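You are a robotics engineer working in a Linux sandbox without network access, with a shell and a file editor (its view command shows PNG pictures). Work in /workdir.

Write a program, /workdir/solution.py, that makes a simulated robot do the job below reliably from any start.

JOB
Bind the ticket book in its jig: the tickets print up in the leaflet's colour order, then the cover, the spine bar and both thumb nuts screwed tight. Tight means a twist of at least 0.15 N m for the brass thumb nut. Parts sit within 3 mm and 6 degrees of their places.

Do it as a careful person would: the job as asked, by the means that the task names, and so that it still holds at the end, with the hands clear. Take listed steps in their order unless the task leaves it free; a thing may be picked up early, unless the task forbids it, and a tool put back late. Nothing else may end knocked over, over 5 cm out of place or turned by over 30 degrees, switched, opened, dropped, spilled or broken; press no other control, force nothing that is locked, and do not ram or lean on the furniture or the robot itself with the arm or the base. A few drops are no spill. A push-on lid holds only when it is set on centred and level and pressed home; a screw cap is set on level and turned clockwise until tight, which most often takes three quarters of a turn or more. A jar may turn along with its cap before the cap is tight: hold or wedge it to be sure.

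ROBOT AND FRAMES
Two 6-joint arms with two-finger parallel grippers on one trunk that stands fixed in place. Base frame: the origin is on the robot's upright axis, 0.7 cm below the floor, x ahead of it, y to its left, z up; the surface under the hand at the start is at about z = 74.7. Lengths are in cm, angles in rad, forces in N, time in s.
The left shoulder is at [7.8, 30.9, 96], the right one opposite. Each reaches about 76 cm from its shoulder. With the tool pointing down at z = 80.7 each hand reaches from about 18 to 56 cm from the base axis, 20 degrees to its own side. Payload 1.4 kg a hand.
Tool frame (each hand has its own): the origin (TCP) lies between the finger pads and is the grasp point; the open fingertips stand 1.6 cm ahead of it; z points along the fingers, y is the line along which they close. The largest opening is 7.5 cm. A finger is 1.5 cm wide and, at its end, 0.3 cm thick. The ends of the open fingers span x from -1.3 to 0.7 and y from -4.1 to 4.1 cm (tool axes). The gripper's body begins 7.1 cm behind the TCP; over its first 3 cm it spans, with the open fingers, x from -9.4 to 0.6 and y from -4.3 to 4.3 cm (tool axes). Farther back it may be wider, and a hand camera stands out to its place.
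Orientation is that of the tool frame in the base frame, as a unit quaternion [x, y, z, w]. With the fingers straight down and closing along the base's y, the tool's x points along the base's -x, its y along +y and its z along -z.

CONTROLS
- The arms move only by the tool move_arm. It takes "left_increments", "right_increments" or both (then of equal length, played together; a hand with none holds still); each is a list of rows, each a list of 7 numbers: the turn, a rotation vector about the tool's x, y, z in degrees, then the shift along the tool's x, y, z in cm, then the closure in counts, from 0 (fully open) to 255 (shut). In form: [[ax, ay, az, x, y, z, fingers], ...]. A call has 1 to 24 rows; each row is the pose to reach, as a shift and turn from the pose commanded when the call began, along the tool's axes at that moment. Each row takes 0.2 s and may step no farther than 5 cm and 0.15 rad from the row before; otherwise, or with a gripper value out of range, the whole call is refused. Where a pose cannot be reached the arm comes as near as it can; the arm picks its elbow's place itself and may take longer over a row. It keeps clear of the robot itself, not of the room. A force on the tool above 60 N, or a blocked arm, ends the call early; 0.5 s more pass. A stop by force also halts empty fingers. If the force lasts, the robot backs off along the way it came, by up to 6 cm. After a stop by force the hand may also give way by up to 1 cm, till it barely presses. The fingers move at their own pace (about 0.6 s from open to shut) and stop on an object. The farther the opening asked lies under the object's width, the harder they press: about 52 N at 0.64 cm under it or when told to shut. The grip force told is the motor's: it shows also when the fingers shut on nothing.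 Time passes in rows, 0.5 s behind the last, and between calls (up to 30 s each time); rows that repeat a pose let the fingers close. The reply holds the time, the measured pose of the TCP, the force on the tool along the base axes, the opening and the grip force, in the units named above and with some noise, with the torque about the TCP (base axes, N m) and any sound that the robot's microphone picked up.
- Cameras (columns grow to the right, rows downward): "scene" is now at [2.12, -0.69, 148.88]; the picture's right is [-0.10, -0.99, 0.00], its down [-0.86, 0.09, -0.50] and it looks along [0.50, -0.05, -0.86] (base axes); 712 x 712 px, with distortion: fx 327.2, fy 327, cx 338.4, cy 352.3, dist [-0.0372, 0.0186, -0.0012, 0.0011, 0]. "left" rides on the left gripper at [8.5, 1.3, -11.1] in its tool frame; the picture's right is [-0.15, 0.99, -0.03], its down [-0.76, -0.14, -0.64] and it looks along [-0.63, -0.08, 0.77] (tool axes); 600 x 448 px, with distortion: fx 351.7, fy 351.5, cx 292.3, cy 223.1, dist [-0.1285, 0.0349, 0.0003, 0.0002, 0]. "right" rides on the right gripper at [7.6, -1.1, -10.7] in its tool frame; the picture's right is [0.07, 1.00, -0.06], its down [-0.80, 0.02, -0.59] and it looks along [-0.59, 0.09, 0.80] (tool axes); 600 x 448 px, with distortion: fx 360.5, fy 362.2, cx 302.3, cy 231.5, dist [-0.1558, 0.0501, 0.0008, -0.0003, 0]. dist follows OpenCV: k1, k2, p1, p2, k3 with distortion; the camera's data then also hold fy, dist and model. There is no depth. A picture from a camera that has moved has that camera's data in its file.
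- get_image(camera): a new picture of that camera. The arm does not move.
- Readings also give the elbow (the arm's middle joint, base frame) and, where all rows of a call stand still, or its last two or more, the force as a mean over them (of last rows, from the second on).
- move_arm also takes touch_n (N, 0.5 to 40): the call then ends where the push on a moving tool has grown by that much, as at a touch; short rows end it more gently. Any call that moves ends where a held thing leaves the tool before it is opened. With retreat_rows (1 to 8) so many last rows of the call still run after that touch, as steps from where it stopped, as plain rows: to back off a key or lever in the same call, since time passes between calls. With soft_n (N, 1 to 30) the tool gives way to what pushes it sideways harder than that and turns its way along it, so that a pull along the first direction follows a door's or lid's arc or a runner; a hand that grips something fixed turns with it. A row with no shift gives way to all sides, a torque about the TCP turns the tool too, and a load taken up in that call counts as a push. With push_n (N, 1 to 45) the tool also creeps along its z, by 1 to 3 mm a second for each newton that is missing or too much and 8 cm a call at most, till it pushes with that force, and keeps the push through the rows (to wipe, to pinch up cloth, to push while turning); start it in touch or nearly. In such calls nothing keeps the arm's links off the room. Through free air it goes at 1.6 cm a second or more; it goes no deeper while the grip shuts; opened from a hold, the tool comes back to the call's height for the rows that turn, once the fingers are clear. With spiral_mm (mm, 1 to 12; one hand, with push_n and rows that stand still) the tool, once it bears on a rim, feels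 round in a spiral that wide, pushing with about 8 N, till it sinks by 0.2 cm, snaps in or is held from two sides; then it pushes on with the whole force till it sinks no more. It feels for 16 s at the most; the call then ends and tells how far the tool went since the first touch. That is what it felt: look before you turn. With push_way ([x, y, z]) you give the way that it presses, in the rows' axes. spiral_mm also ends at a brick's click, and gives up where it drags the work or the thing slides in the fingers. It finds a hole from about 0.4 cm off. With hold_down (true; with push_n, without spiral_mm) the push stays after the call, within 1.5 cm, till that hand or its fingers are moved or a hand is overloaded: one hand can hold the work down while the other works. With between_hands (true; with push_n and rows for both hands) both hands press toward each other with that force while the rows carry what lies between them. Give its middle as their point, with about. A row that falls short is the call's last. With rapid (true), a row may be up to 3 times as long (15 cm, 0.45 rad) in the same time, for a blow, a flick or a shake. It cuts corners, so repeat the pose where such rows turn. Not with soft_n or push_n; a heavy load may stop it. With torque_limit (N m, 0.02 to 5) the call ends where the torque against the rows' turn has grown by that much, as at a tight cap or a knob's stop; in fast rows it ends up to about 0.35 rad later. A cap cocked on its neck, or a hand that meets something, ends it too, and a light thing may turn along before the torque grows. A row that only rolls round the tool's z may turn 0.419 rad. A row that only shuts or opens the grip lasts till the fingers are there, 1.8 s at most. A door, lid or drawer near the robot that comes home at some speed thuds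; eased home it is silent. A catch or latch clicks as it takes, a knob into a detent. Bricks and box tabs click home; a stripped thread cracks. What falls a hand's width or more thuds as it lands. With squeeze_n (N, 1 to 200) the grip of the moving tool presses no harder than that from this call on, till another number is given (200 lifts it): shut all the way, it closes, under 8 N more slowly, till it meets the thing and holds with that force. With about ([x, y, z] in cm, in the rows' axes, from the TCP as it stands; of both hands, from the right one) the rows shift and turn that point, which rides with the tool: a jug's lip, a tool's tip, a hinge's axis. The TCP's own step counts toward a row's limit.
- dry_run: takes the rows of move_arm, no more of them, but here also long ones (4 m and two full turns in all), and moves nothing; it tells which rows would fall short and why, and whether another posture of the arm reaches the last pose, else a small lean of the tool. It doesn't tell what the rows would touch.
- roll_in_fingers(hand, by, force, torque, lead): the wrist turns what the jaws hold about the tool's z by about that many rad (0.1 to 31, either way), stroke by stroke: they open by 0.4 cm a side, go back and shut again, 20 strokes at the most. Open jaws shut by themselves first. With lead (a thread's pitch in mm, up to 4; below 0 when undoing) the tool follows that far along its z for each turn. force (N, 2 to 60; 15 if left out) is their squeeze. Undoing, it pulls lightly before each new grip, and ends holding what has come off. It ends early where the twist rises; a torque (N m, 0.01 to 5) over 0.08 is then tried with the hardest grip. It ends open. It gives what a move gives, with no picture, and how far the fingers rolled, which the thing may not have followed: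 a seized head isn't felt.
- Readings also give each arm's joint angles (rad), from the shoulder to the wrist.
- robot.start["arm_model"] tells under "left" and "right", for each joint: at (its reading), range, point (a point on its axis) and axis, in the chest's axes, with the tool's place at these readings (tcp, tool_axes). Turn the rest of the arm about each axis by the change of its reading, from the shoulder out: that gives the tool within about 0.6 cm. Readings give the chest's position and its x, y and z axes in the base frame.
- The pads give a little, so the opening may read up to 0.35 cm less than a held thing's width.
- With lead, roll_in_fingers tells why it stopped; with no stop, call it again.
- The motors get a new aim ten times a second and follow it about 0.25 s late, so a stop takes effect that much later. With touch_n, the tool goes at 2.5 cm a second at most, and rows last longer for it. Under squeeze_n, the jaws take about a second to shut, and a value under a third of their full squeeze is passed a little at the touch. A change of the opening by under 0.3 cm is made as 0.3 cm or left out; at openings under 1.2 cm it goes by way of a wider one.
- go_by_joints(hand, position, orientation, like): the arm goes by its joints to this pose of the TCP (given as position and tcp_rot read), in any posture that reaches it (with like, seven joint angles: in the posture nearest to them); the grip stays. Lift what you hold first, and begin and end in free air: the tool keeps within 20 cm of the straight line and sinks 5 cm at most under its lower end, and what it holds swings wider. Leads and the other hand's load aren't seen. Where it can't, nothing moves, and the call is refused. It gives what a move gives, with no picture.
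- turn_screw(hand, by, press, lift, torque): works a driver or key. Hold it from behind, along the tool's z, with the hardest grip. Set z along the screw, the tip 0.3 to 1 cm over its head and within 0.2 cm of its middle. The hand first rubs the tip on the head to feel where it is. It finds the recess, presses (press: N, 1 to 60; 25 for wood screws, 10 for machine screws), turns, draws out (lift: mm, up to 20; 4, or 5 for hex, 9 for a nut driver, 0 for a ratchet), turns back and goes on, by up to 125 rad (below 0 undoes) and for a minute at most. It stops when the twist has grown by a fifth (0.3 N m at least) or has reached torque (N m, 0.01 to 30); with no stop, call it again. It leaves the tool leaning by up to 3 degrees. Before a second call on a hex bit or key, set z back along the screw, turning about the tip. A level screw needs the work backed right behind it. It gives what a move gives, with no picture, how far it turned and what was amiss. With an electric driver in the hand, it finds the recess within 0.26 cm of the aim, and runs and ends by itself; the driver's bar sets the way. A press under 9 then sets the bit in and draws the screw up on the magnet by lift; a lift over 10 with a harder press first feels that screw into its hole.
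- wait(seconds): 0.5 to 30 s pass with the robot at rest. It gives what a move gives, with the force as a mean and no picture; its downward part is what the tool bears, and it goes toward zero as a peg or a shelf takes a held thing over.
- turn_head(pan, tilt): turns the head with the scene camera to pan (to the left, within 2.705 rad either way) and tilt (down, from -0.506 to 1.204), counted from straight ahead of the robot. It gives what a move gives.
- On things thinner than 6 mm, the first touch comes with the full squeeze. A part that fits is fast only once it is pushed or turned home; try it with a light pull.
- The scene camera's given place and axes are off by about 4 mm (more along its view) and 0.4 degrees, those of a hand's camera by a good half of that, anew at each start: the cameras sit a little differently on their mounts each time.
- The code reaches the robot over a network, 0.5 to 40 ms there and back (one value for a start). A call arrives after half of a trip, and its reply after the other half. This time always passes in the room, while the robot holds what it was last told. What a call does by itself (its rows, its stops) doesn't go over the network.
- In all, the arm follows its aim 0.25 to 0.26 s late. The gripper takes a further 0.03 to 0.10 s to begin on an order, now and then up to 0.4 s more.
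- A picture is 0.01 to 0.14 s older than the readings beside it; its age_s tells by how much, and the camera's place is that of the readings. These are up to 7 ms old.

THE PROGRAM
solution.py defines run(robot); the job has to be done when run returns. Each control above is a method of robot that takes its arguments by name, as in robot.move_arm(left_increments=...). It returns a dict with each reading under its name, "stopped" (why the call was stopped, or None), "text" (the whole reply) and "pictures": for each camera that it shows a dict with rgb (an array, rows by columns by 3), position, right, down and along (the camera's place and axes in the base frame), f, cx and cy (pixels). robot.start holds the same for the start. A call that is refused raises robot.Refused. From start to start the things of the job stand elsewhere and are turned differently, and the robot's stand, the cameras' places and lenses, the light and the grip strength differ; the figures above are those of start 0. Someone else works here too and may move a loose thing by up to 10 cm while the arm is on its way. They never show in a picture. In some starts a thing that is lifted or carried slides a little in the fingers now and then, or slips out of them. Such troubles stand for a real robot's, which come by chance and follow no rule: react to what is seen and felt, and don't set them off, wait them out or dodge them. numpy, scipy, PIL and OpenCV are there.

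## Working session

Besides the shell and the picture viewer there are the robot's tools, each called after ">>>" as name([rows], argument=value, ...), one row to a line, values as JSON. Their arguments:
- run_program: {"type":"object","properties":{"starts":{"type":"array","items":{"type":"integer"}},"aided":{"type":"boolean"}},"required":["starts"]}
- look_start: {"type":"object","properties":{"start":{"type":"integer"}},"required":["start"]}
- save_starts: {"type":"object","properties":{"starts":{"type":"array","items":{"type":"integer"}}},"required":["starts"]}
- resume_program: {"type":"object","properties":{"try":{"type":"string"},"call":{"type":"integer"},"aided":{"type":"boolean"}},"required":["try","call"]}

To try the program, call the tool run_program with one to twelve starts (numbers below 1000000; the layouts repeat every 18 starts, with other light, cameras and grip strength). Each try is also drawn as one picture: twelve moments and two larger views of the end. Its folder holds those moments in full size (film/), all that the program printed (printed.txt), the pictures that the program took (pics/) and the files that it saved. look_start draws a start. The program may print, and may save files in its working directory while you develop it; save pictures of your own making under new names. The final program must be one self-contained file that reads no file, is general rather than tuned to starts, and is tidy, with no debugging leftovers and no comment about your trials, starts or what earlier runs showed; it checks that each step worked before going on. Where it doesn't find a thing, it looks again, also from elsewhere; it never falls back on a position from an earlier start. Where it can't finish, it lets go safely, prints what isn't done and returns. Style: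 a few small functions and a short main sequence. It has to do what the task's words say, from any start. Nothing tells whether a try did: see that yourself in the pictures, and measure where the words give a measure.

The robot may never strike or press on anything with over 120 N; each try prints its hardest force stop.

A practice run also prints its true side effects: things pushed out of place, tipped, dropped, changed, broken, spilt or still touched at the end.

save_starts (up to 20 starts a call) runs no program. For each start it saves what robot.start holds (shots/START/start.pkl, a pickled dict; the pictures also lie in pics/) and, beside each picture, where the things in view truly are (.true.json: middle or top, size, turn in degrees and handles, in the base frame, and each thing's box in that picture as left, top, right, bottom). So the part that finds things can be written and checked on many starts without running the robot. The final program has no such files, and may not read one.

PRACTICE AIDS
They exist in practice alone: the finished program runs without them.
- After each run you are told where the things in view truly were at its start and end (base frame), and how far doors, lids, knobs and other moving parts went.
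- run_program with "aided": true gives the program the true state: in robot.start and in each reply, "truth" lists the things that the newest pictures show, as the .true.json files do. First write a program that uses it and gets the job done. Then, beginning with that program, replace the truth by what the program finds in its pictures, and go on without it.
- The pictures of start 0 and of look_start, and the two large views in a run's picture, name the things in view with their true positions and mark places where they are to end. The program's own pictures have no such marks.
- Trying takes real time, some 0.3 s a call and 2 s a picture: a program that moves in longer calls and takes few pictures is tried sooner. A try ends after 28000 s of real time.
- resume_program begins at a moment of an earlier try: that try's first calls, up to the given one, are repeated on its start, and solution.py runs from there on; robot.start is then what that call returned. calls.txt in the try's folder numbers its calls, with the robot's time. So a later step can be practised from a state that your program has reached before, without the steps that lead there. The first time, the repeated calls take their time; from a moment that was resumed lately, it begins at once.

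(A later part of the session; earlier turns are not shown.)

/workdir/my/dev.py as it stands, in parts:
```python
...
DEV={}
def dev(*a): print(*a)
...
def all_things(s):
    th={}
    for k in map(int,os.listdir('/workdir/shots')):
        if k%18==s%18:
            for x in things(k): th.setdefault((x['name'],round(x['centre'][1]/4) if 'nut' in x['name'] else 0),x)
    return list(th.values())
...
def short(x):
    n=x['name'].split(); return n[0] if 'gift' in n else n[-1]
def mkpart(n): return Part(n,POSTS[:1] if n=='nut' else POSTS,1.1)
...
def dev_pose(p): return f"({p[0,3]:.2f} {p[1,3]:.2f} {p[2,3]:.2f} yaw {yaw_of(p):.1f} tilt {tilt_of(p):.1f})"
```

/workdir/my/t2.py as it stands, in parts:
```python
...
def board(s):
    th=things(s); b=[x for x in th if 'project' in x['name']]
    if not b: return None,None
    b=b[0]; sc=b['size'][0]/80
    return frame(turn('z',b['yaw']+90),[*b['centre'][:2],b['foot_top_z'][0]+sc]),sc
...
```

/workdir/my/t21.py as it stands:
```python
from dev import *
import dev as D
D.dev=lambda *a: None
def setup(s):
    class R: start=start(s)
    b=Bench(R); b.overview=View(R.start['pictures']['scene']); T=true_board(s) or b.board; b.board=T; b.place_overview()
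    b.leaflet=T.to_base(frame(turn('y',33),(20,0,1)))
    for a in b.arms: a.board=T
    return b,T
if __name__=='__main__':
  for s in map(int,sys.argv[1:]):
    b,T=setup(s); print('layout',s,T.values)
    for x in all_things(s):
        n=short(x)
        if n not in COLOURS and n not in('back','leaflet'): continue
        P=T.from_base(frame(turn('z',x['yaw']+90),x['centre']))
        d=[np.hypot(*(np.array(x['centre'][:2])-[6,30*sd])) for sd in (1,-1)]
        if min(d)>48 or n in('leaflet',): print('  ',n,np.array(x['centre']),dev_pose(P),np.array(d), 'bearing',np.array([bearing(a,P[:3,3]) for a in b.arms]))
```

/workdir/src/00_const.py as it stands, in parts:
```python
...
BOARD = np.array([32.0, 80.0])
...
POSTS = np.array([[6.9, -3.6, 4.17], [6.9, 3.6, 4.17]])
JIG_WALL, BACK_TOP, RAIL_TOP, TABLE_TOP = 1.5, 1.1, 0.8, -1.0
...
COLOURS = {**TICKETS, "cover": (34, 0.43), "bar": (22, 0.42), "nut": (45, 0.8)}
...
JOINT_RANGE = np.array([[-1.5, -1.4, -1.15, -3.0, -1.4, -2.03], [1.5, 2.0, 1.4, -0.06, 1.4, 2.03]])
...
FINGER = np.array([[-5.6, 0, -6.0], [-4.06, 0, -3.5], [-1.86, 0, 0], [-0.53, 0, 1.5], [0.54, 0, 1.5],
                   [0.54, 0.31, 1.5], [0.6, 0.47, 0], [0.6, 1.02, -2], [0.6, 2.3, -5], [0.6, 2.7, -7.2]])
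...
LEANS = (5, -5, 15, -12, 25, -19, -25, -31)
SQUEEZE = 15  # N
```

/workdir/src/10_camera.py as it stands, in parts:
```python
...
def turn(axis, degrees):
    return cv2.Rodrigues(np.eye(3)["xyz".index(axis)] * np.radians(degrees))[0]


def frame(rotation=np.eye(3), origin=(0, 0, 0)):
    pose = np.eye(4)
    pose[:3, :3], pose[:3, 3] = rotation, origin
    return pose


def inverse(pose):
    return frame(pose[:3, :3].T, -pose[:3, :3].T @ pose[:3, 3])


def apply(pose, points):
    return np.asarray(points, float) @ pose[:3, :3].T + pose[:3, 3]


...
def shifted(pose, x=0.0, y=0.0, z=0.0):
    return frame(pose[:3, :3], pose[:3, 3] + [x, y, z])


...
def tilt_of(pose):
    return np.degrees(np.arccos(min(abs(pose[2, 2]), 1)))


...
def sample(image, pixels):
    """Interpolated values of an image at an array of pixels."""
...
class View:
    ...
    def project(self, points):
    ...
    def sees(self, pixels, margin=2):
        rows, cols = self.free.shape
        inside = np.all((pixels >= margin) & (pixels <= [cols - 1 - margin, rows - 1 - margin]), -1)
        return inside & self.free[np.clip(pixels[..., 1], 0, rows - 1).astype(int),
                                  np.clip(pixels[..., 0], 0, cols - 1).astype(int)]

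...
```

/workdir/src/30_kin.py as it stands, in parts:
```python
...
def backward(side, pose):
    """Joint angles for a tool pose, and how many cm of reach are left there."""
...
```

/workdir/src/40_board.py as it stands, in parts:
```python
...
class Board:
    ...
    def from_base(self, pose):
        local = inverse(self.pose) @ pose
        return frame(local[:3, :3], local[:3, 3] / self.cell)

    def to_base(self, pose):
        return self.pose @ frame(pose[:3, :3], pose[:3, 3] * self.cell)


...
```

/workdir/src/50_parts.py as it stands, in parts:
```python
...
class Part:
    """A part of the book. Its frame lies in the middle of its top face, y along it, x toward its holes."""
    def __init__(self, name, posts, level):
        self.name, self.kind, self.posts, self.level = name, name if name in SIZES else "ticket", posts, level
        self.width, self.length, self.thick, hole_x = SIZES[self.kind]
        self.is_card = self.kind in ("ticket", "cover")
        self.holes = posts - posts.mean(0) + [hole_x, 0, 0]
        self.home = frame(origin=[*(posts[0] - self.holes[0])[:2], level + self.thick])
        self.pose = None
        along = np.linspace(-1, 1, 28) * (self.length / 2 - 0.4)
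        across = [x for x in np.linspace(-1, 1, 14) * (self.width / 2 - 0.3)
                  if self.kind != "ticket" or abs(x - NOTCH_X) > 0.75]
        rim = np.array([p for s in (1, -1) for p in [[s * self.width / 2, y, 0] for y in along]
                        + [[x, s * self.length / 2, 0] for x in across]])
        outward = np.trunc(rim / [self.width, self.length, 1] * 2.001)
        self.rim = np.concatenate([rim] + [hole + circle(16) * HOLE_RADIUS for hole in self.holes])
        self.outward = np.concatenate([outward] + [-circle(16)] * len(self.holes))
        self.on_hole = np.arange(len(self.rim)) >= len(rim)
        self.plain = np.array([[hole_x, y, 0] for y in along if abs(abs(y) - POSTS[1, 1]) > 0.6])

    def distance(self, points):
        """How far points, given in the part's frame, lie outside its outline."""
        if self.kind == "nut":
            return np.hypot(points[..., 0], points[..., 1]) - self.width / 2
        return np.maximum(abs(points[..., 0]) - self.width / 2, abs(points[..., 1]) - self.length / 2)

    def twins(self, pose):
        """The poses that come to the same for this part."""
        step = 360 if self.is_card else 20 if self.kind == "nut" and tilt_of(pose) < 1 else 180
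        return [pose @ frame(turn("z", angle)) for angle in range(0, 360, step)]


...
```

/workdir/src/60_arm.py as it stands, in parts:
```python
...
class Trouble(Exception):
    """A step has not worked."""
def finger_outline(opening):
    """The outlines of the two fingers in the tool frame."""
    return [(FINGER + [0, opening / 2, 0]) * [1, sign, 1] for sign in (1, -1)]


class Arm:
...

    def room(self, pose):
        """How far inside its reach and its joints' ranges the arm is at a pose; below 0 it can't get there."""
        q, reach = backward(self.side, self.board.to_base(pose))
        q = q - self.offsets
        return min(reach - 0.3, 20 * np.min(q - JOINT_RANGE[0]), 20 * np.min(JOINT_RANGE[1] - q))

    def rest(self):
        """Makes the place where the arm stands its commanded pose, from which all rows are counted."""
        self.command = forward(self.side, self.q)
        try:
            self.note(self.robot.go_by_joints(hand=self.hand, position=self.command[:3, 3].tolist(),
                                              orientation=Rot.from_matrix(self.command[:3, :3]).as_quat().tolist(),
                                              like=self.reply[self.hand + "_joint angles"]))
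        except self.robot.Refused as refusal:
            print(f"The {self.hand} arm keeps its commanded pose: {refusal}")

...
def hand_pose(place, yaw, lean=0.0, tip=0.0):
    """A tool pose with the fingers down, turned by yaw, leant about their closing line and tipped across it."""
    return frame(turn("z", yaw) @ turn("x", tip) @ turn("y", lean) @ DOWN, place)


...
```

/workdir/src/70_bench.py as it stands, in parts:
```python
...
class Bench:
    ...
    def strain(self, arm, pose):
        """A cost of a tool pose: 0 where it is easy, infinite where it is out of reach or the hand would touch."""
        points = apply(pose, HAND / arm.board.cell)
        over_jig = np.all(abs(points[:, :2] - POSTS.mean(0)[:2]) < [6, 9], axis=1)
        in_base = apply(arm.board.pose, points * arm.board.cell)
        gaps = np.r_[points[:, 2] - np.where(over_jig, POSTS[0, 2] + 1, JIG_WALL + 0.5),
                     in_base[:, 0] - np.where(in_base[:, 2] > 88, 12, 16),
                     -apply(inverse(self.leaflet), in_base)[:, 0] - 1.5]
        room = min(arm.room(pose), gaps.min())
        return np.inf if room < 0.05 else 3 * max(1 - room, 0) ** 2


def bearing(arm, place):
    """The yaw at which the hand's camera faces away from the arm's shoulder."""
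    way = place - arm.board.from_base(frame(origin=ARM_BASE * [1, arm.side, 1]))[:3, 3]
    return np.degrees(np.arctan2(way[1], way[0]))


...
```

```bash
cd /workdir; cat my/e4.py; cut -c1-220 runs/016_start0/dev.txt | sed 's/array//g' | head -40; cut -c1-260 runs/017_start0/dev.txt | sed 's/array//g'; cat runs/017_start0/printed.txt
```

```text
FINE=np.array([.04,.04,.08,.015,.015,.03]); MID=np.array([.12,.12,.1,.008,.015,.02])
def up(p,d): return nudged(p,np.array([0,0,d,0,0,0.]))
def run(robot):
  robot,arms=dev_resume(robot,'012_start0'); arm=arms[1]
  try:
    def tell(w): 
        a=(arm.opening,arm.reply['right_contact_force'],arm.reply['right_torque'],arm.reply['stopped']); arm.look()
        dev(w,apply(arm.tool(),h),*a,[(p[:3,3]+[0,0,.5],x['tilt'],x['yaw']) for p,x in truth_of(0,'nut') if abs(p[1,3])<12],[(p[:3,3],x['tilt']) for p,x in truth_of(0,'back')])
    arm.look(); h=apply(inverse(arm.tool()),[p[:3,3]+[0,0,.5] for p,x in truth_of(0,'nut') if p[2,3]>1.5][0]); dev(h)
    def at(z,yaw): return hand_pose((6.88,-3.59,z),yaw)@frame(origin=-h)
    for z in (5.35,5.25,5.1,4.9,4.6,4.3):
        arm.settle(at(z,0),FINE,6 if z>5.2 else 2); tell(f'z {z}')
    z=apply(arm.tool(),h)[2]
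    for yaw in (-20,-40,-60,-80):
        arm.play([arm.joints_for(at(z-1.0,yaw+d)) for d in (15,10,5,0,0)]); tell(f'yaw {yaw}')
    for k in range(4):
        z=apply(arm.tool(),h)[2]; arm.play([arm.q]); arm.grip(3.2,15); arm.glide(*[at(z+.3,y) for y in range(-80,81,10)]); arm.look(); arm.settle(at(z,80),MID); tell('back'); arm.grip(0,15)
        for yaw in (40,0,-40,-80):
            arm.play([arm.joints_for(at(z-1.0,yaw+d)) for d in (35,30,25,20,15,10,5,0,0)]); tell(f'yaw {yaw}')
  finally: dev_end()
[4] [0.17 0.05 0.78]
[6] yaw -20 [ 6.82 -3.59  4.86] 1.48 [2.9, 0.4, 1.6] [0.09, -0.01, 0.06] None [(([ 6.86, -3.58,  4.8 ]), 0, 137.0)] [(([4.97, 0.02, 2.46]), 0)]
[8] yaw -40 [ 6.83 -3.55  4.86] 1.48 [-0.2, -0.9, 1.0] [0.02, 0.02, 0.09] None [(([ 6.86, -3.58,  4.8 ]), 0, 117.0)] [(([4.97, 0.02, 2.46]), 0)]
[10] yaw -80 [ 6.86 -3.53  4.85] 1.48 [-0.8, 0.2, 2.4] [-0.07, 0.01, 0.1] None [(([ 6.86, -3.58,  4.8 ]), 0, 77.0)] [(([4.97, 0.02, 2.46]), 0)]
[14] back0 [ 6.52 -4.    4.28] 3.2 [1.0, 1.1, -0.6] [-0.02, 0.0, -0.07] None [(([ 6.86, -3.58,  4.8 ]), 0, 77.0)] [(([4.97, 0.02, 2.46]), 0)]
[19] back [ 6.79 -3.53  4.92] 3.2 [1.8, 1.2, 0.3] [-0.04, 0.03, -0.01] None [(([ 6.86, -3.58,  4.8 ]), 0, 77.0)] [(([4.97, 0.02, 2.46]), 0)]
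[21] grip [ 6.91 -3.54  4.93] 1.59 [0.6, -0.2, -0.4] [0.03, 0.02, -0.04] None [(([ 6.86, -3.58,  4.8 ]), 0, 78.0)] [(([4.97, 0.02, 2.46]), 0)]
[23] yaw 27 28.0 [ 6.88 -3.6   4.92] 1.59 [-4.1, -2.6, 0.6] [0.1, 0.12, 0.1] None [(([ 6.86, -3.58,  4.8 ]), 0, 25.0)] [(([4.97, 0.02, 2.46]), 0)]
[25] yaw -27 -26.1 [ 6.9  -3.59  4.88] 1.59 [2.0, 0.0, 2.4] [0.08, 0.01, 0.11] None [(([ 6.86, -3.58,  4.8 ]), 0, -29.0)] [(([4.97, 0.02, 2.46]), 0)]
[27] yaw -80 -79.0 [ 6.89 -3.59  4.86] 1.59 [1.1, 1.3, 2.3] [-0.06, 0.01, 0.07] None [(([ 6.86, -3.58,  4.8 ]), 0, -82.0)] [(([4.97, 0.02, 2.46]), 0)]
[31] back0 [ 6.39 -3.93  4.32] 3.17 [0.4, -0.2, -1.7] [-0.03, 0.02, -0.07] None [(([ 6.86, -3.58,  4.8 ]), 0, -82.0)] [(([4.97, 0.02, 2.46]), 0)]
[34] back [ 6.92 -3.46  4.97] 3.17 [-0.5, -0.1, 0.4] [0.01, 0.01, -0.03] None [(([ 6.86, -3.58,  4.8 ]), 0, -82.0)] [(([4.97, 0.02, 2.46]), 0)]
[36] grip [ 6.93 -3.46  4.97] 1.51 [1.1, -0.5, -0.1] [0.0, 0.01, 0.0] None [(([ 6.86, -3.58,  4.8 ]), 0, -82.0)] [(([4.97, 0.02, 2.46]), 0)]
[38] yaw 27 28.0 [ 7.01 -3.52  4.96] 1.48 [-0.1, -1.3, 0.8] [0.06, 0.08, 0.08] None [(([ 6.86, -3.58,  4.8 ]), 0, -131.0)] [(([4.97, 0.02, 2.46]), 0)]
[40] yaw -27 -26.1 [ 7.01 -3.65  4.94] 1.48 [-0.2, -1.9, 1.8] [0.1, 0.01, 0.08] None [(([ 6.86, -3.58,  4.8 ]), 0, 175.0)] [(([4.97, 0.02, 2.46]), 0)]
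[42] yaw -80 -79.0 [ 6.91 -3.7   4.92] 1.48 [1.7, 0.6, 2.5] [-0.04, -0.07, 0.07] None [(([ 6.86, -3.58,  4.69]), 0, 122.0)] [(([4.97, 0.02, 2.46]), 0)]
[46] back0 [ 6.37 -3.76  4.31] 3.2 [-0.6, -0.2, -1.6] [-0.01, 0.04, -0.05] None [(([ 6.86, -3.58,  4.69]), 0, 122.0)] [(([4.97, 0.02, 2.46]), 0)]
[48] back [ 6.92 -3.61  4.86] 3.2 [1.1, -0.3, -0.6] [0.0, 0.0, 0.03] None [(([ 6.86, -3.58,  4.69]), 0, 122.0)] [(([4.97, 0.02, 2.46]), 0)]
[50] grip [ 6.92 -3.61  4.86] 1.59 [-0.2, 0.1, 0.3] [0.01, -0.02, 0.04] None [(([ 6.86, -3.58,  4.69]), 0, 122.0)] [(([4.97, 0.02, 2.46]), 0)]
[52] yaw 27 27.8 [ 6.79 -3.61  4.89] 1.59 [-5.3, -4.3, -0.7] [0.13, 0.02, 0.1] None [(([ 6.86, -3.58,  4.8 ]), 1, 71.0)] [(([4.97, 0.02, 2.46]), 1)]
[54] yaw -27 -26.2 [ 6.86 -3.59  4.82] 1.59 [1.0, -0.6, 1.2] [0.07, -0.01, 0.06] None [(([ 6.86, -3.58,  4.69]), 0, 16.0)] [(([4.97, 0.02, 2.46]), 0)]
[56] yaw -80 -79.1 [ 6.89 -3.51  4.8 ] 1.59 [0.2, 0.4, 2.0] [-0.01, 0.0, 0.09] None [(([ 6.86, -3.58,  4.69]), 0, -37.0)] [(([4.97, 0.02, 2.46]), 0)]
[56] real time 147 cpu 4
[4] [ 0.12 -0.06  0.84]
[6] back0 [-0.3  -0.05 -0.56]
[11] yaw -79.4 [ 6.81 -3.43  4.59] 1.48 [6.3, 2.6, 1.2] [-0.12, 0.08, 0.05] None [(([ 6.86, -3.58,  4.69]), 0, 167.0)] [(([4.97, 0.02, 2.46]), 0)]
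[13] back0 [-0.2  -0.01 -0.52]
[21] yaw -79.1 [ 6.85 -3.53  4.61] 1.59 [4.7, 2.3, 0.8] [-0.06, 0.0, 0.08] None [(([ 6.86, -3.58,  4.59]), 0, 7.0)] [(([4.97, 0.02, 2.46]), 0)]
[23] back0 [-0.17 -0.02 -0.49]
[27] yaw -79.1 [ 6.88 -3.56  4.53] 1.51 [5.2, 2.0, 1.9] [-0.07, -0.05, 0.1] None [(([ 6.86, -3.58,  4.59]), 0, -148.0)] [(([4.97, 0.02, 2.46]), 0)]
[29] back0 [-0.26 -0.09 -0.48]
[33] yaw -79.0 [ 6.85 -3.49  4.46] 1.59 [5.4, 2.0, 0.0] [-0.05, 0.0, 0.08] None [(([ 6.86, -3.58,  4.59]), 0, 53.0)] [(([4.97, 0.02, 2.46]), 0)]
[35] back0 [-0.25 -0.02 -0.53]
[39] yaw -79.1 [ 6.86 -3.52  4.58] 1.48 [4.8, 1.7, 1.4] [-0.11, -0.04, 0.08] None [(([ 6.86, -3.58,  4.59]), 0, -103.0)] [(([4.97, 0.02, 2.46]), 0)]
[41] back0 [-0.21 -0.07 -0.48]
[52] yaw -79.1 [ 6.85 -3.47  4.46] 1.59 [4.8, 2.7, 0.4] [-0.07, -0.01, 0.1] None [(([ 6.86, -3.58,  4.48]), 0, 97.0)] [(([4.97, 0.02, 2.46]), 0)]
[54] back0 [-0.21 -0.1  -0.62]
[60] yaw -79.2 [ 6.86 -3.6   4.46] 1.51 [5.9, 2.1, 2.0] [-0.12, 0.04, 0.08] None [(([ 6.86, -3.58,  4.48]), 0, -58.0)] [(([4.97, 0.02, 2.46]), 0)]
[62] back0 [-0.14 -0.11 -0.52]
[67] yaw -78.9 [ 6.86 -3.55  4.33] 1.59 [5.2, 2.3, 0.0] [-0.05, -0.02, 0.12] None [(([ 6.86, -3.58,  4.48]), 0, 144.0)] [(([4.97, 0.02, 2.46]), 0)]
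[67] real time 345 cpu 2
```

```bash
cd /workdir; cat > src/80_plan.py <<'EOF'


# ---------------------------------------------------------------- choosing a hand and a grasp

# A grasp closes across a part's width, `shift` from its middle, with the camera toward one end (`way`).
# For a far part the jaws may be askew, so that they turn it as they close, and tipped outward.
Grasp = namedtuple("Grasp", "arm way lean shift skew tip", defaults=(0, 0, 0))
Move = namedtuple("Move", "cost grasp start goal final")


def floor_under(points):
    return np.where(np.all(abs(points[..., :2]) < BOARD / 2 + 0.3, axis=-1), 0.0, TABLE_TOP)


def in_jig(place):
    return abs(place[0] - 5) < 4 and abs(place[1]) < 7


def opening_for(part, grasp):
    """How wide the jaws open to take a part, in cm."""
    skew = np.radians(abs(grasp.skew))
    return min(part.width * grasp.arm.board.cell / np.cos(skew) + 1.2 * np.tan(skew) + (1.1 if grasp.tip else 1.9), 7.5)


def fingertips(arm, tool, opening):
    return apply(tool, np.concatenate([outline[3:6] for outline in finger_outline(opening)]) / arm.board.cell)


def grasp_pose(part, pose, grasp):
    """The tool pose that takes a part, with the fingertips as low as is good for it."""
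    centre = apply(pose, [0, grasp.shift, -part.thick / 2])
    edges = apply(pose, [[side * part.width / 2, grasp.shift, 0] for side in (1, -1)])
    lowest = centre[2] - part.thick / 2 + 0.22
    if part.is_card:
        lowest = edges[:, 2].min() - (0.22 if in_jig(centre) else 0.7)
    depth = centre[2] - max(lowest - 0.02 * abs(grasp.tip), floor_under(edges).max() + 0.12)
    across = np.degrees(np.arctan2(pose[1, 0], pose[0, 0]))
    tool = hand_pose((0, 0, 0), across + grasp.way + grasp.skew, grasp.lean, grasp.tip)
    tips = fingertips(grasp.arm, tool, opening_for(part, grasp))
    pad = apply(tool, [-0.012 * max(grasp.lean, 0) - 0.1, 0, FINGER[3, 2] / grasp.arm.board.cell - 0.7 * depth])
    return shifted(tool, *(centre - [pad[0], pad[1], depth + tips[:, 2].min()]))


def gripped(part, pose, grasp):
    """The part's pose in the tool's frame, once the jaws have closed on it."""
    pivot = frame(origin=(0, grasp.shift, 0))
    return inverse(grasp_pose(part, pose, grasp)) @ pose @ pivot @ frame(turn("z", grasp.skew)) @ inverse(pivot)


def clutter(view, points):
    """The share of the points that don't show bare board behind them."""
    pixels = view.project(points)
    return np.mean(np.where(view.sees(pixels), 1 - sample(view.bare, pixels), 0.3))


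def take_cost(bench, part, pose, grasp, view=None):
    """The cost of taking a part with a grasp, and which of its twin poses that is for."""
    options = []
    for twin in part.twins(pose):
        cost = bench.strain(grasp.arm, grasp_pose(part, twin, grasp)) + abs(grasp.skew) / 12 + abs(grasp.tip) / 3
        if view is not None and cost < np.inf:
            beside = [[side * (part.width / 2 + gap), grasp.shift + y, 0]
                      for side in (1, -1) for gap in (0.6, 1.0, 1.4) for y in (-1, -0.5, 0, 0.5, 1)]
            cost += 6 * clutter(view, apply(twin, beside))
        options.append((cost, twin))
    return min(options, key=lambda option: option[0])


def finish(bench, part, arm, held):
    """The cost of bringing a held part onto the posts, and the part's pose as it meets them.

    Where the arm is too short for a level part, the part goes on with its near edge hanging a little."""
    options = []
    for hang in {"nut": (0,), "bar": (0, 2, 4, 6)}.get(part.kind, (0, 2, 4, 6, 8, 10, 13)):
        pose = frame(turn("y", -hang), part.posts.mean(0)) @ frame(origin=-part.mouth)
        for twin in part.twins(pose):
            ends = [twin, twin @ frame(turn("z", -FIRST_TURN))] if part.kind == "nut" else [twin]
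            strain = max(bench.strain(arm, shifted(end, z=0.3) @ inverse(held)) for end in ends)
            options.append(((hang / 3) ** 1.5 + strain, twin))
    return min(options, key=lambda option: option[0])


def lay_down(bench, part, arm, held, spot):
    """The cost of laying a held part down on a spot, as level as the hand can, and the part's pose then."""
    options = []
    for twin, tilt in product(part.twins(spot), (0, 12, -12, 25, -25, 38, -38)):
        if not options or tilt ** 2 / 60 < min(cost for cost, _ in options):
            pose = twin @ frame(turn("x", tilt))
            tips = fingertips(arm, pose @ inverse(held), part.width + 1)
            rise = max(spot[2, 3] - part.thick - apply(pose, part.corners)[:, 2].min(), 0.1 - tips[:, 2].min())
            pose = shifted(pose, z=rise + 0.08)
            options.append((tilt ** 2 / 60 + bench.strain(arm, pose @ inverse(held)), pose))
    return min(options, key=lambda option: option[0])


def stopovers(bench, part):
    """Poses in which a part can be laid down to be gripped anew, each with a cost."""
    options = []
    if part.is_card and abs(part.pose[2, 3] - RAIL_TOP - part.thick) < 0.01:
        options += [(2 + abs(yaw) / 30, frame(turn("z", half + yaw), part.pose[:3, 3]))
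                    for half in (0, 180) for yaw in range(-24, 25, 8)]
    xs, ys = (np.linspace(-1, 1, count) * (size / 2 + 1.3) for count, size in ((7, part.width), (13, part.length)))
    footprint = np.array([[x, y, 0.3] for x in xs for y in ys])
    spots = []
    for x, y, yaw in product(range(-13, -1, 2), range(-12, 13, 3), (0,) if part.kind == "nut" else range(0, 180, 30)):
        pose = frame(turn("z", yaw), (x, y, part.thick))
        points = apply(pose, footprint)
        others = points[part.distance(apply(inverse(part.pose), points)) > 1] if part.pose[2, 3] < 0.9 else points
        spots.append((4 + 60 * clutter(bench.overview, others) + np.hypot(x + 6, y) / 15, pose))
    for cost, pose in sorted(spots, key=lambda spot: spot[0])[:12 if part.kind == "nut" else 40]:
        options += [(cost, pose @ frame(turn("z", half))) for half in ((0, 180) if part.is_card else (0,))]
    return sorted(options, key=lambda option: option[0])


def best_move(bench, part, view, grasps, plain):
    """The cheapest move with one of these grasps: onto the posts, or to a stopover for a plain grasp."""
    def finish_cost(pose, grasp):
        cost, _ = finish(bench, part, grasp.arm, gripped(part, pose, grasp))
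        return cost + ((grasp.lean - 5) / 22) ** 2 + abs(grasp.shift) / 2.5

    finishes = {grasp: finish_cost(frame(origin=(0, 20, 1)), grasp) for grasp in plain}
    takes = {grasp: take_cost(bench, part, part.pose, grasp, view) for grasp in grasps}
    crooked = np.inf if tilt_of(part.pose) > 4 or in_jig(part.pose[:3, 3]) else 0
    best = min((Move(cost + finishes.get(grasp, np.inf) + crooked, grasp, start, None, True)
                for grasp, (cost, start) in takes.items()), key=lambda move: move.cost)
    firsts = sorted(((cost + ((grasp.lean - 5) / 35) ** 2 + abs(grasp.shift) / 4, grasp, start)
                     for grasp, (cost, start) in takes.items()), key=lambda option: option[0])
    for cost, spot in stopovers(bench, part):
        if cost + firsts[0][0] + min(finishes.values()) >= best.cost:
            break
        cost += min(take_cost(bench, part, spot, grasp)[0] + rest for grasp, rest in finishes.items() if rest < np.inf)
        for take, grasp, start in firsts:
            if cost + take < best.cost:
                give, _ = lay_down(bench, part, grasp.arm, gripped(part, start, grasp), spot)
                best = min(best, Move(cost + take + give, grasp, start, spot, False), key=lambda move: move.cost)
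    return best


def plan(bench, part, view):
    """The best next move for a part; far-reaching grasps are weighed only where no plain one will do."""
    is_nut, ways = part.kind == "nut", (90, -90) if part.is_card else (90,)
    plain = [Grasp(*choice) for choice in product(bench.arms, ways, LEANS, (0,) if is_nut else (0, 1.6, -1.6))]
    move = best_move(bench, part, view, plain, plain)
    if move.cost > 12:
        shifts, skews = ((0,), (0,)) if is_nut else ((0, 2.5, -2.5), (0, 10, -10, 20, -20, 30, -30))
        tips = (0, 4, -4) if part.is_card else (0, 6, -6, 11, -11, 16, -16)
        far = [Grasp(*choice) for choice in product(bench.arms, ways, (15, 25, 31, -31, -38), shifts, skews, tips)]
        move = best_move(bench, part, view, plain + far, plain)
    if move.cost == np.inf:
        raise Trouble(f"no hand can bring the {part.name} to the posts")
    dev("plan", part.name, round(move.cost, 1), move.grasp.arm.hand, move.grasp[1:], "from", dev_pose(move.start), "to", move.final or dev_pose(move.goal))  # DEV
    return move


def turning_plan(bench, nut):
    """The grasp that turns a nut on its post farthest in one stroke, and the yaws of that stroke."""
    options = []
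    for grasp in (Grasp(arm, 90, lean) for arm in bench.arms for lean in (0, 12, 24, -12, -24, -34, -44)):
        yaws = bearing(grasp.arm, nut.posts[0]) - grasp.way + np.arange(112, -113, -7.0)
        easy = [bench.strain(grasp.arm, grasp_pose(nut, nut.home @ frame(turn("z", yaw)), grasp)) < 0.4 for yaw in yaws]
        runs = np.split(yaws, np.flatnonzero(np.logical_not(easy)))
        stroke = max(runs, key=len)[1:]
        stroke = stroke[max(len(stroke) - STROKE_ROWS, 0) // 2:][:STROKE_ROWS]
        options.append((len(stroke) - abs(grasp.lean) / 8, grasp, stroke))
    return max(options, key=lambda option: option[0])[1:]
EOF
python3 - <<'EOF'
import re
p='/workdir/src/50_parts.py'; s=open(p).read()
s=s.replace("""        self.pose = None
""","""        self.mouth = self.holes.mean(0) - [0, 0, self.thick]
        self.corners = np.array(list(product((-0.5, 0.5), (-0.5, 0.5), (-1, 0)))) * [self.width, self.length, self.thick]
        self.pose = None
""")
open(p,'w').write(s)
p='/workdir/src/00_const.py'; s=open(p).read()
s=s.replace("SQUEEZE = 15  # N\n","SQUEEZE = 15  # N\nFIRST_TURN, STROKE_ROWS = 20, 24\n")
open(p,'w').write(s)
p='/workdir/src/70_bench.py'; s=open(p).read()
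s=s.replace("""        room = min(arm.room(pose), gaps.min())
        return np.inf if room < 0.05 else 3 * max(1 - room, 0) ** 2
""","""        q, reach = backward(arm.side, arm.board.to_base(pose))
        q = q - arm.offsets
        room = min(gaps.min(), reach - 0.3, 20 * np.min(q - JOINT_RANGE[0]), 20 * np.min(JOINT_RANGE[1] - q))
        return np.inf if room < 0.05 else 3 * max(1 - room, 0) ** 2 + 0.1 * abs(q[5])
""")
open(p,'w').write(s)
p='/workdir/src/60_arm.py'; s=open(p).read()
a=s.index("    def room(self"); b=s.index("    def rest(self")
s=s[:a]+s[b:]
open(p,'w').write(s)
EOF
cat > my/t20.py <<'EOF'
from t21 import *
for s in map(int,sys.argv[1:]):
    b,T=setup(s)
    out=[]; t=time.time()
    for x in all_things(s):
        n=short(x)
        if n not in COLOURS: continue
        p=mkpart(n); p.home[2,3]=4.55; P=T.from_base(frame(turn('z',x['yaw']+90),x['centre'])); P[2,3]=p.thick+.8*p.is_card; p.pose=P; line=n[:3]+':'
        for i in range(3):
            try: m=plan(b,p,None)
            except Trouble: line+='FAIL'; break
            g=m.grasp; line+=f'{g.arm.hand[0]}{g.lean}'+(f's' if g.shift else '')+(f'k{g.skew}' if g.skew else '')+(f't{g.tip}' if g.tip else '')
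            if m.final: goal=finish(b,p,g.arm,gripped(p,m.start,g))[1]; line+=f'h{tilt_of(goal):.0f}' if tilt_of(goal)>.5 else ''; break
            line+='>rail>' if m.goal[2,3]>.9 and p.is_card else f'>({m.goal[0,3]:.0f},{m.goal[1,3]:.0f})>'; p.pose=m.goal
        out.append(line)
    for k in (0,1):
        g,st=turning_plan(b,Part('nut',POSTS[k:k+1],3.55)); out.append(f'turn:{g.arm.hand[0]}{g.lean}/{st[0]-st[-1]:.0f}')
    print(s,' '.join(out),f'{time.time()-t:.0f}s')
EOF
cd my; python3 t20.py $(seq 0 17)
```

```text
0 red:r5 ora:l-12h2 yel:l-12h2 gre:r5 blu:l-12h2 pur:r-5 pin:r5 cov:r5 bar:r5 nut:r5 nut:r5 turn:r0/161 turn:r0/161 2s
1 red:r5 ora:r5 yel:l-5 gre:r5 blu:l-5 pur:l5>rail>l-5 pin:l-5 cov:r5 bar:r5 nut:r25 nut:r5 turn:r0/161 turn:r0/161 2s
2 red:r-25 ora:l-12 yel:l5 gre:r-25 blu:r-25 pur:l5 pin:l5 cov:l5 bar:r-31 nut:l-19 nut:r-19 turn:l-34/154 turn:l-12/161 2s
3 red:r-12>(-7,0)>l25h2 ora:r-31>(-7,0)>l25h2 yel:r-12>(-7,0)>l25h2 gre:l15k-30>rail>l25h2 blu:l15k-30>rail>l25h2 pur:l15sh4 pin:l25h2 cov:l-31h6 bar:l25sh6 nut:l-31 nut:l-31 turn:l-44/98 turn:l-44/112 4s
4 red:l5>(-7,0)>r5 ora:l-31 yel:l5>(-7,0)>r5 gre:r5 blu:r-5 pur:r5 pin:r5 cov:r5 bar:r-5 nut:r5 nut:r5 turn:r0/161 turn:r-12/161 3s
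5 red:l-19 ora:l-19 yel:r5 gre:r-19 blu:r5 pur:l5>rail>r-5 pin:r5 cov:r5 bar:r5 nut:l-25 nut:r5 turn:r0/161 turn:r-12/161 2s
6 red:l15 ora:l15 yel:r25s gre:r25s blu:l15 pur:r25s pin:l15 cov:r-31sh2 bar:r25sh2 nut:r-25 nut:r-25 turn:l-44/126 turn:l-24/140 2s
7 red:l-5 ora:r-12>(-7,0)>l5 yel:l5 gre:r15>(-7,0)>l5 blu:r-12>(-7,0)>l5 pur:l5 pin:l5 cov:l5 bar:l15k10>(-7,0)>l5 nut:l5 nut:l-25 turn:l-12/161 turn:l-12/161 4s
8 red:l-12 ora:l-12 yel:l-12 gre:r-12 blu:r-12 pur:l-5h2 pin:r-12 cov:r-12 bar:r15 nut:r25 nut:r5 turn:r-12/161 turn:l-12/161 2s
9 red:r-5 ora:l5>rail>l-5 yel:r-5 gre:l25s blu:l-5 pur:r-5 pin:r-5 cov:l5>rail>l-5 bar:r-12 nut:r5 nut:r5 turn:r-12/161 turn:l-12/161 2s
10 red:l5 ora:l5 yel:l5 gre:r-12>rail>l5 blu:r-31 pur:r-31 pin:l5 cov:l5 bar:l5 nut:l5 nut:l5 turn:l0/161 turn:l0/161 2s
11 red:r5 ora:r5 yel:r5 gre:l-12>(-7,3)>r5 blu:l5>rail>r5 pur:l25k-10>(-7,0)>r5 pin:r-12h2 cov:l-38k10>(-7,0)>r5 bar:r5 nut:r-12 nut:FAIL turn:r-24/154 turn:r-44/140 4s
12 red:l-19s ora:l5 yel:l5 gre:l5 blu:r-31 pur:l5 pin:l5 cov:r-5>rail>l5 bar:l5 nut:l5 nut:l5 turn:l0/161 turn:l0/161 2s
13 red:l15 ora:r-5 yel:r-5 gre:r-5 blu:l15s pur:l-12>rail>l15s pin:r-5 cov:r-19 bar:l25st-6>(-7,0)>r-12 nut:r5 nut:r5 turn:r-12/161 turn:r-24/154 3s
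14 red:r-5>rail>l15 ora:l-5 yel:r-25h2 gre:l5 blu:l5 pur:r-25h2 pin:l5 cov:l5 bar:r15k-10>(-7,0)>l5 nut:l5 nut:l5 turn:l-12/161 turn:l0/161 3s
15 red:l5 ora:r-25 yel:l5 gre:r-19h4 blu:l5 pur:l5 pin:r-25 cov:l-12 bar:r-25s nut:l15 turn:l-24/154 turn:l-12/161 2s
16 red:r5 ora:r-5 yel:r5 gre:l-31h2 blu:l-31h2 pur:l5>rail>l-31h2 pin:r5 cov:r5 bar:r5 nut:r5 nut:r-31 turn:r-12/161 turn:r-12/161 2s
17 red:l-5 ora:r-25h2 yel:l5 gre:r-5>(-7,0)>l5 blu:l5 pur:r-25h2 pin:l5 cov:l5 bar:l5 nut:l5 nut:l25 turn:l-12/161 turn:l-12/161 2s
```

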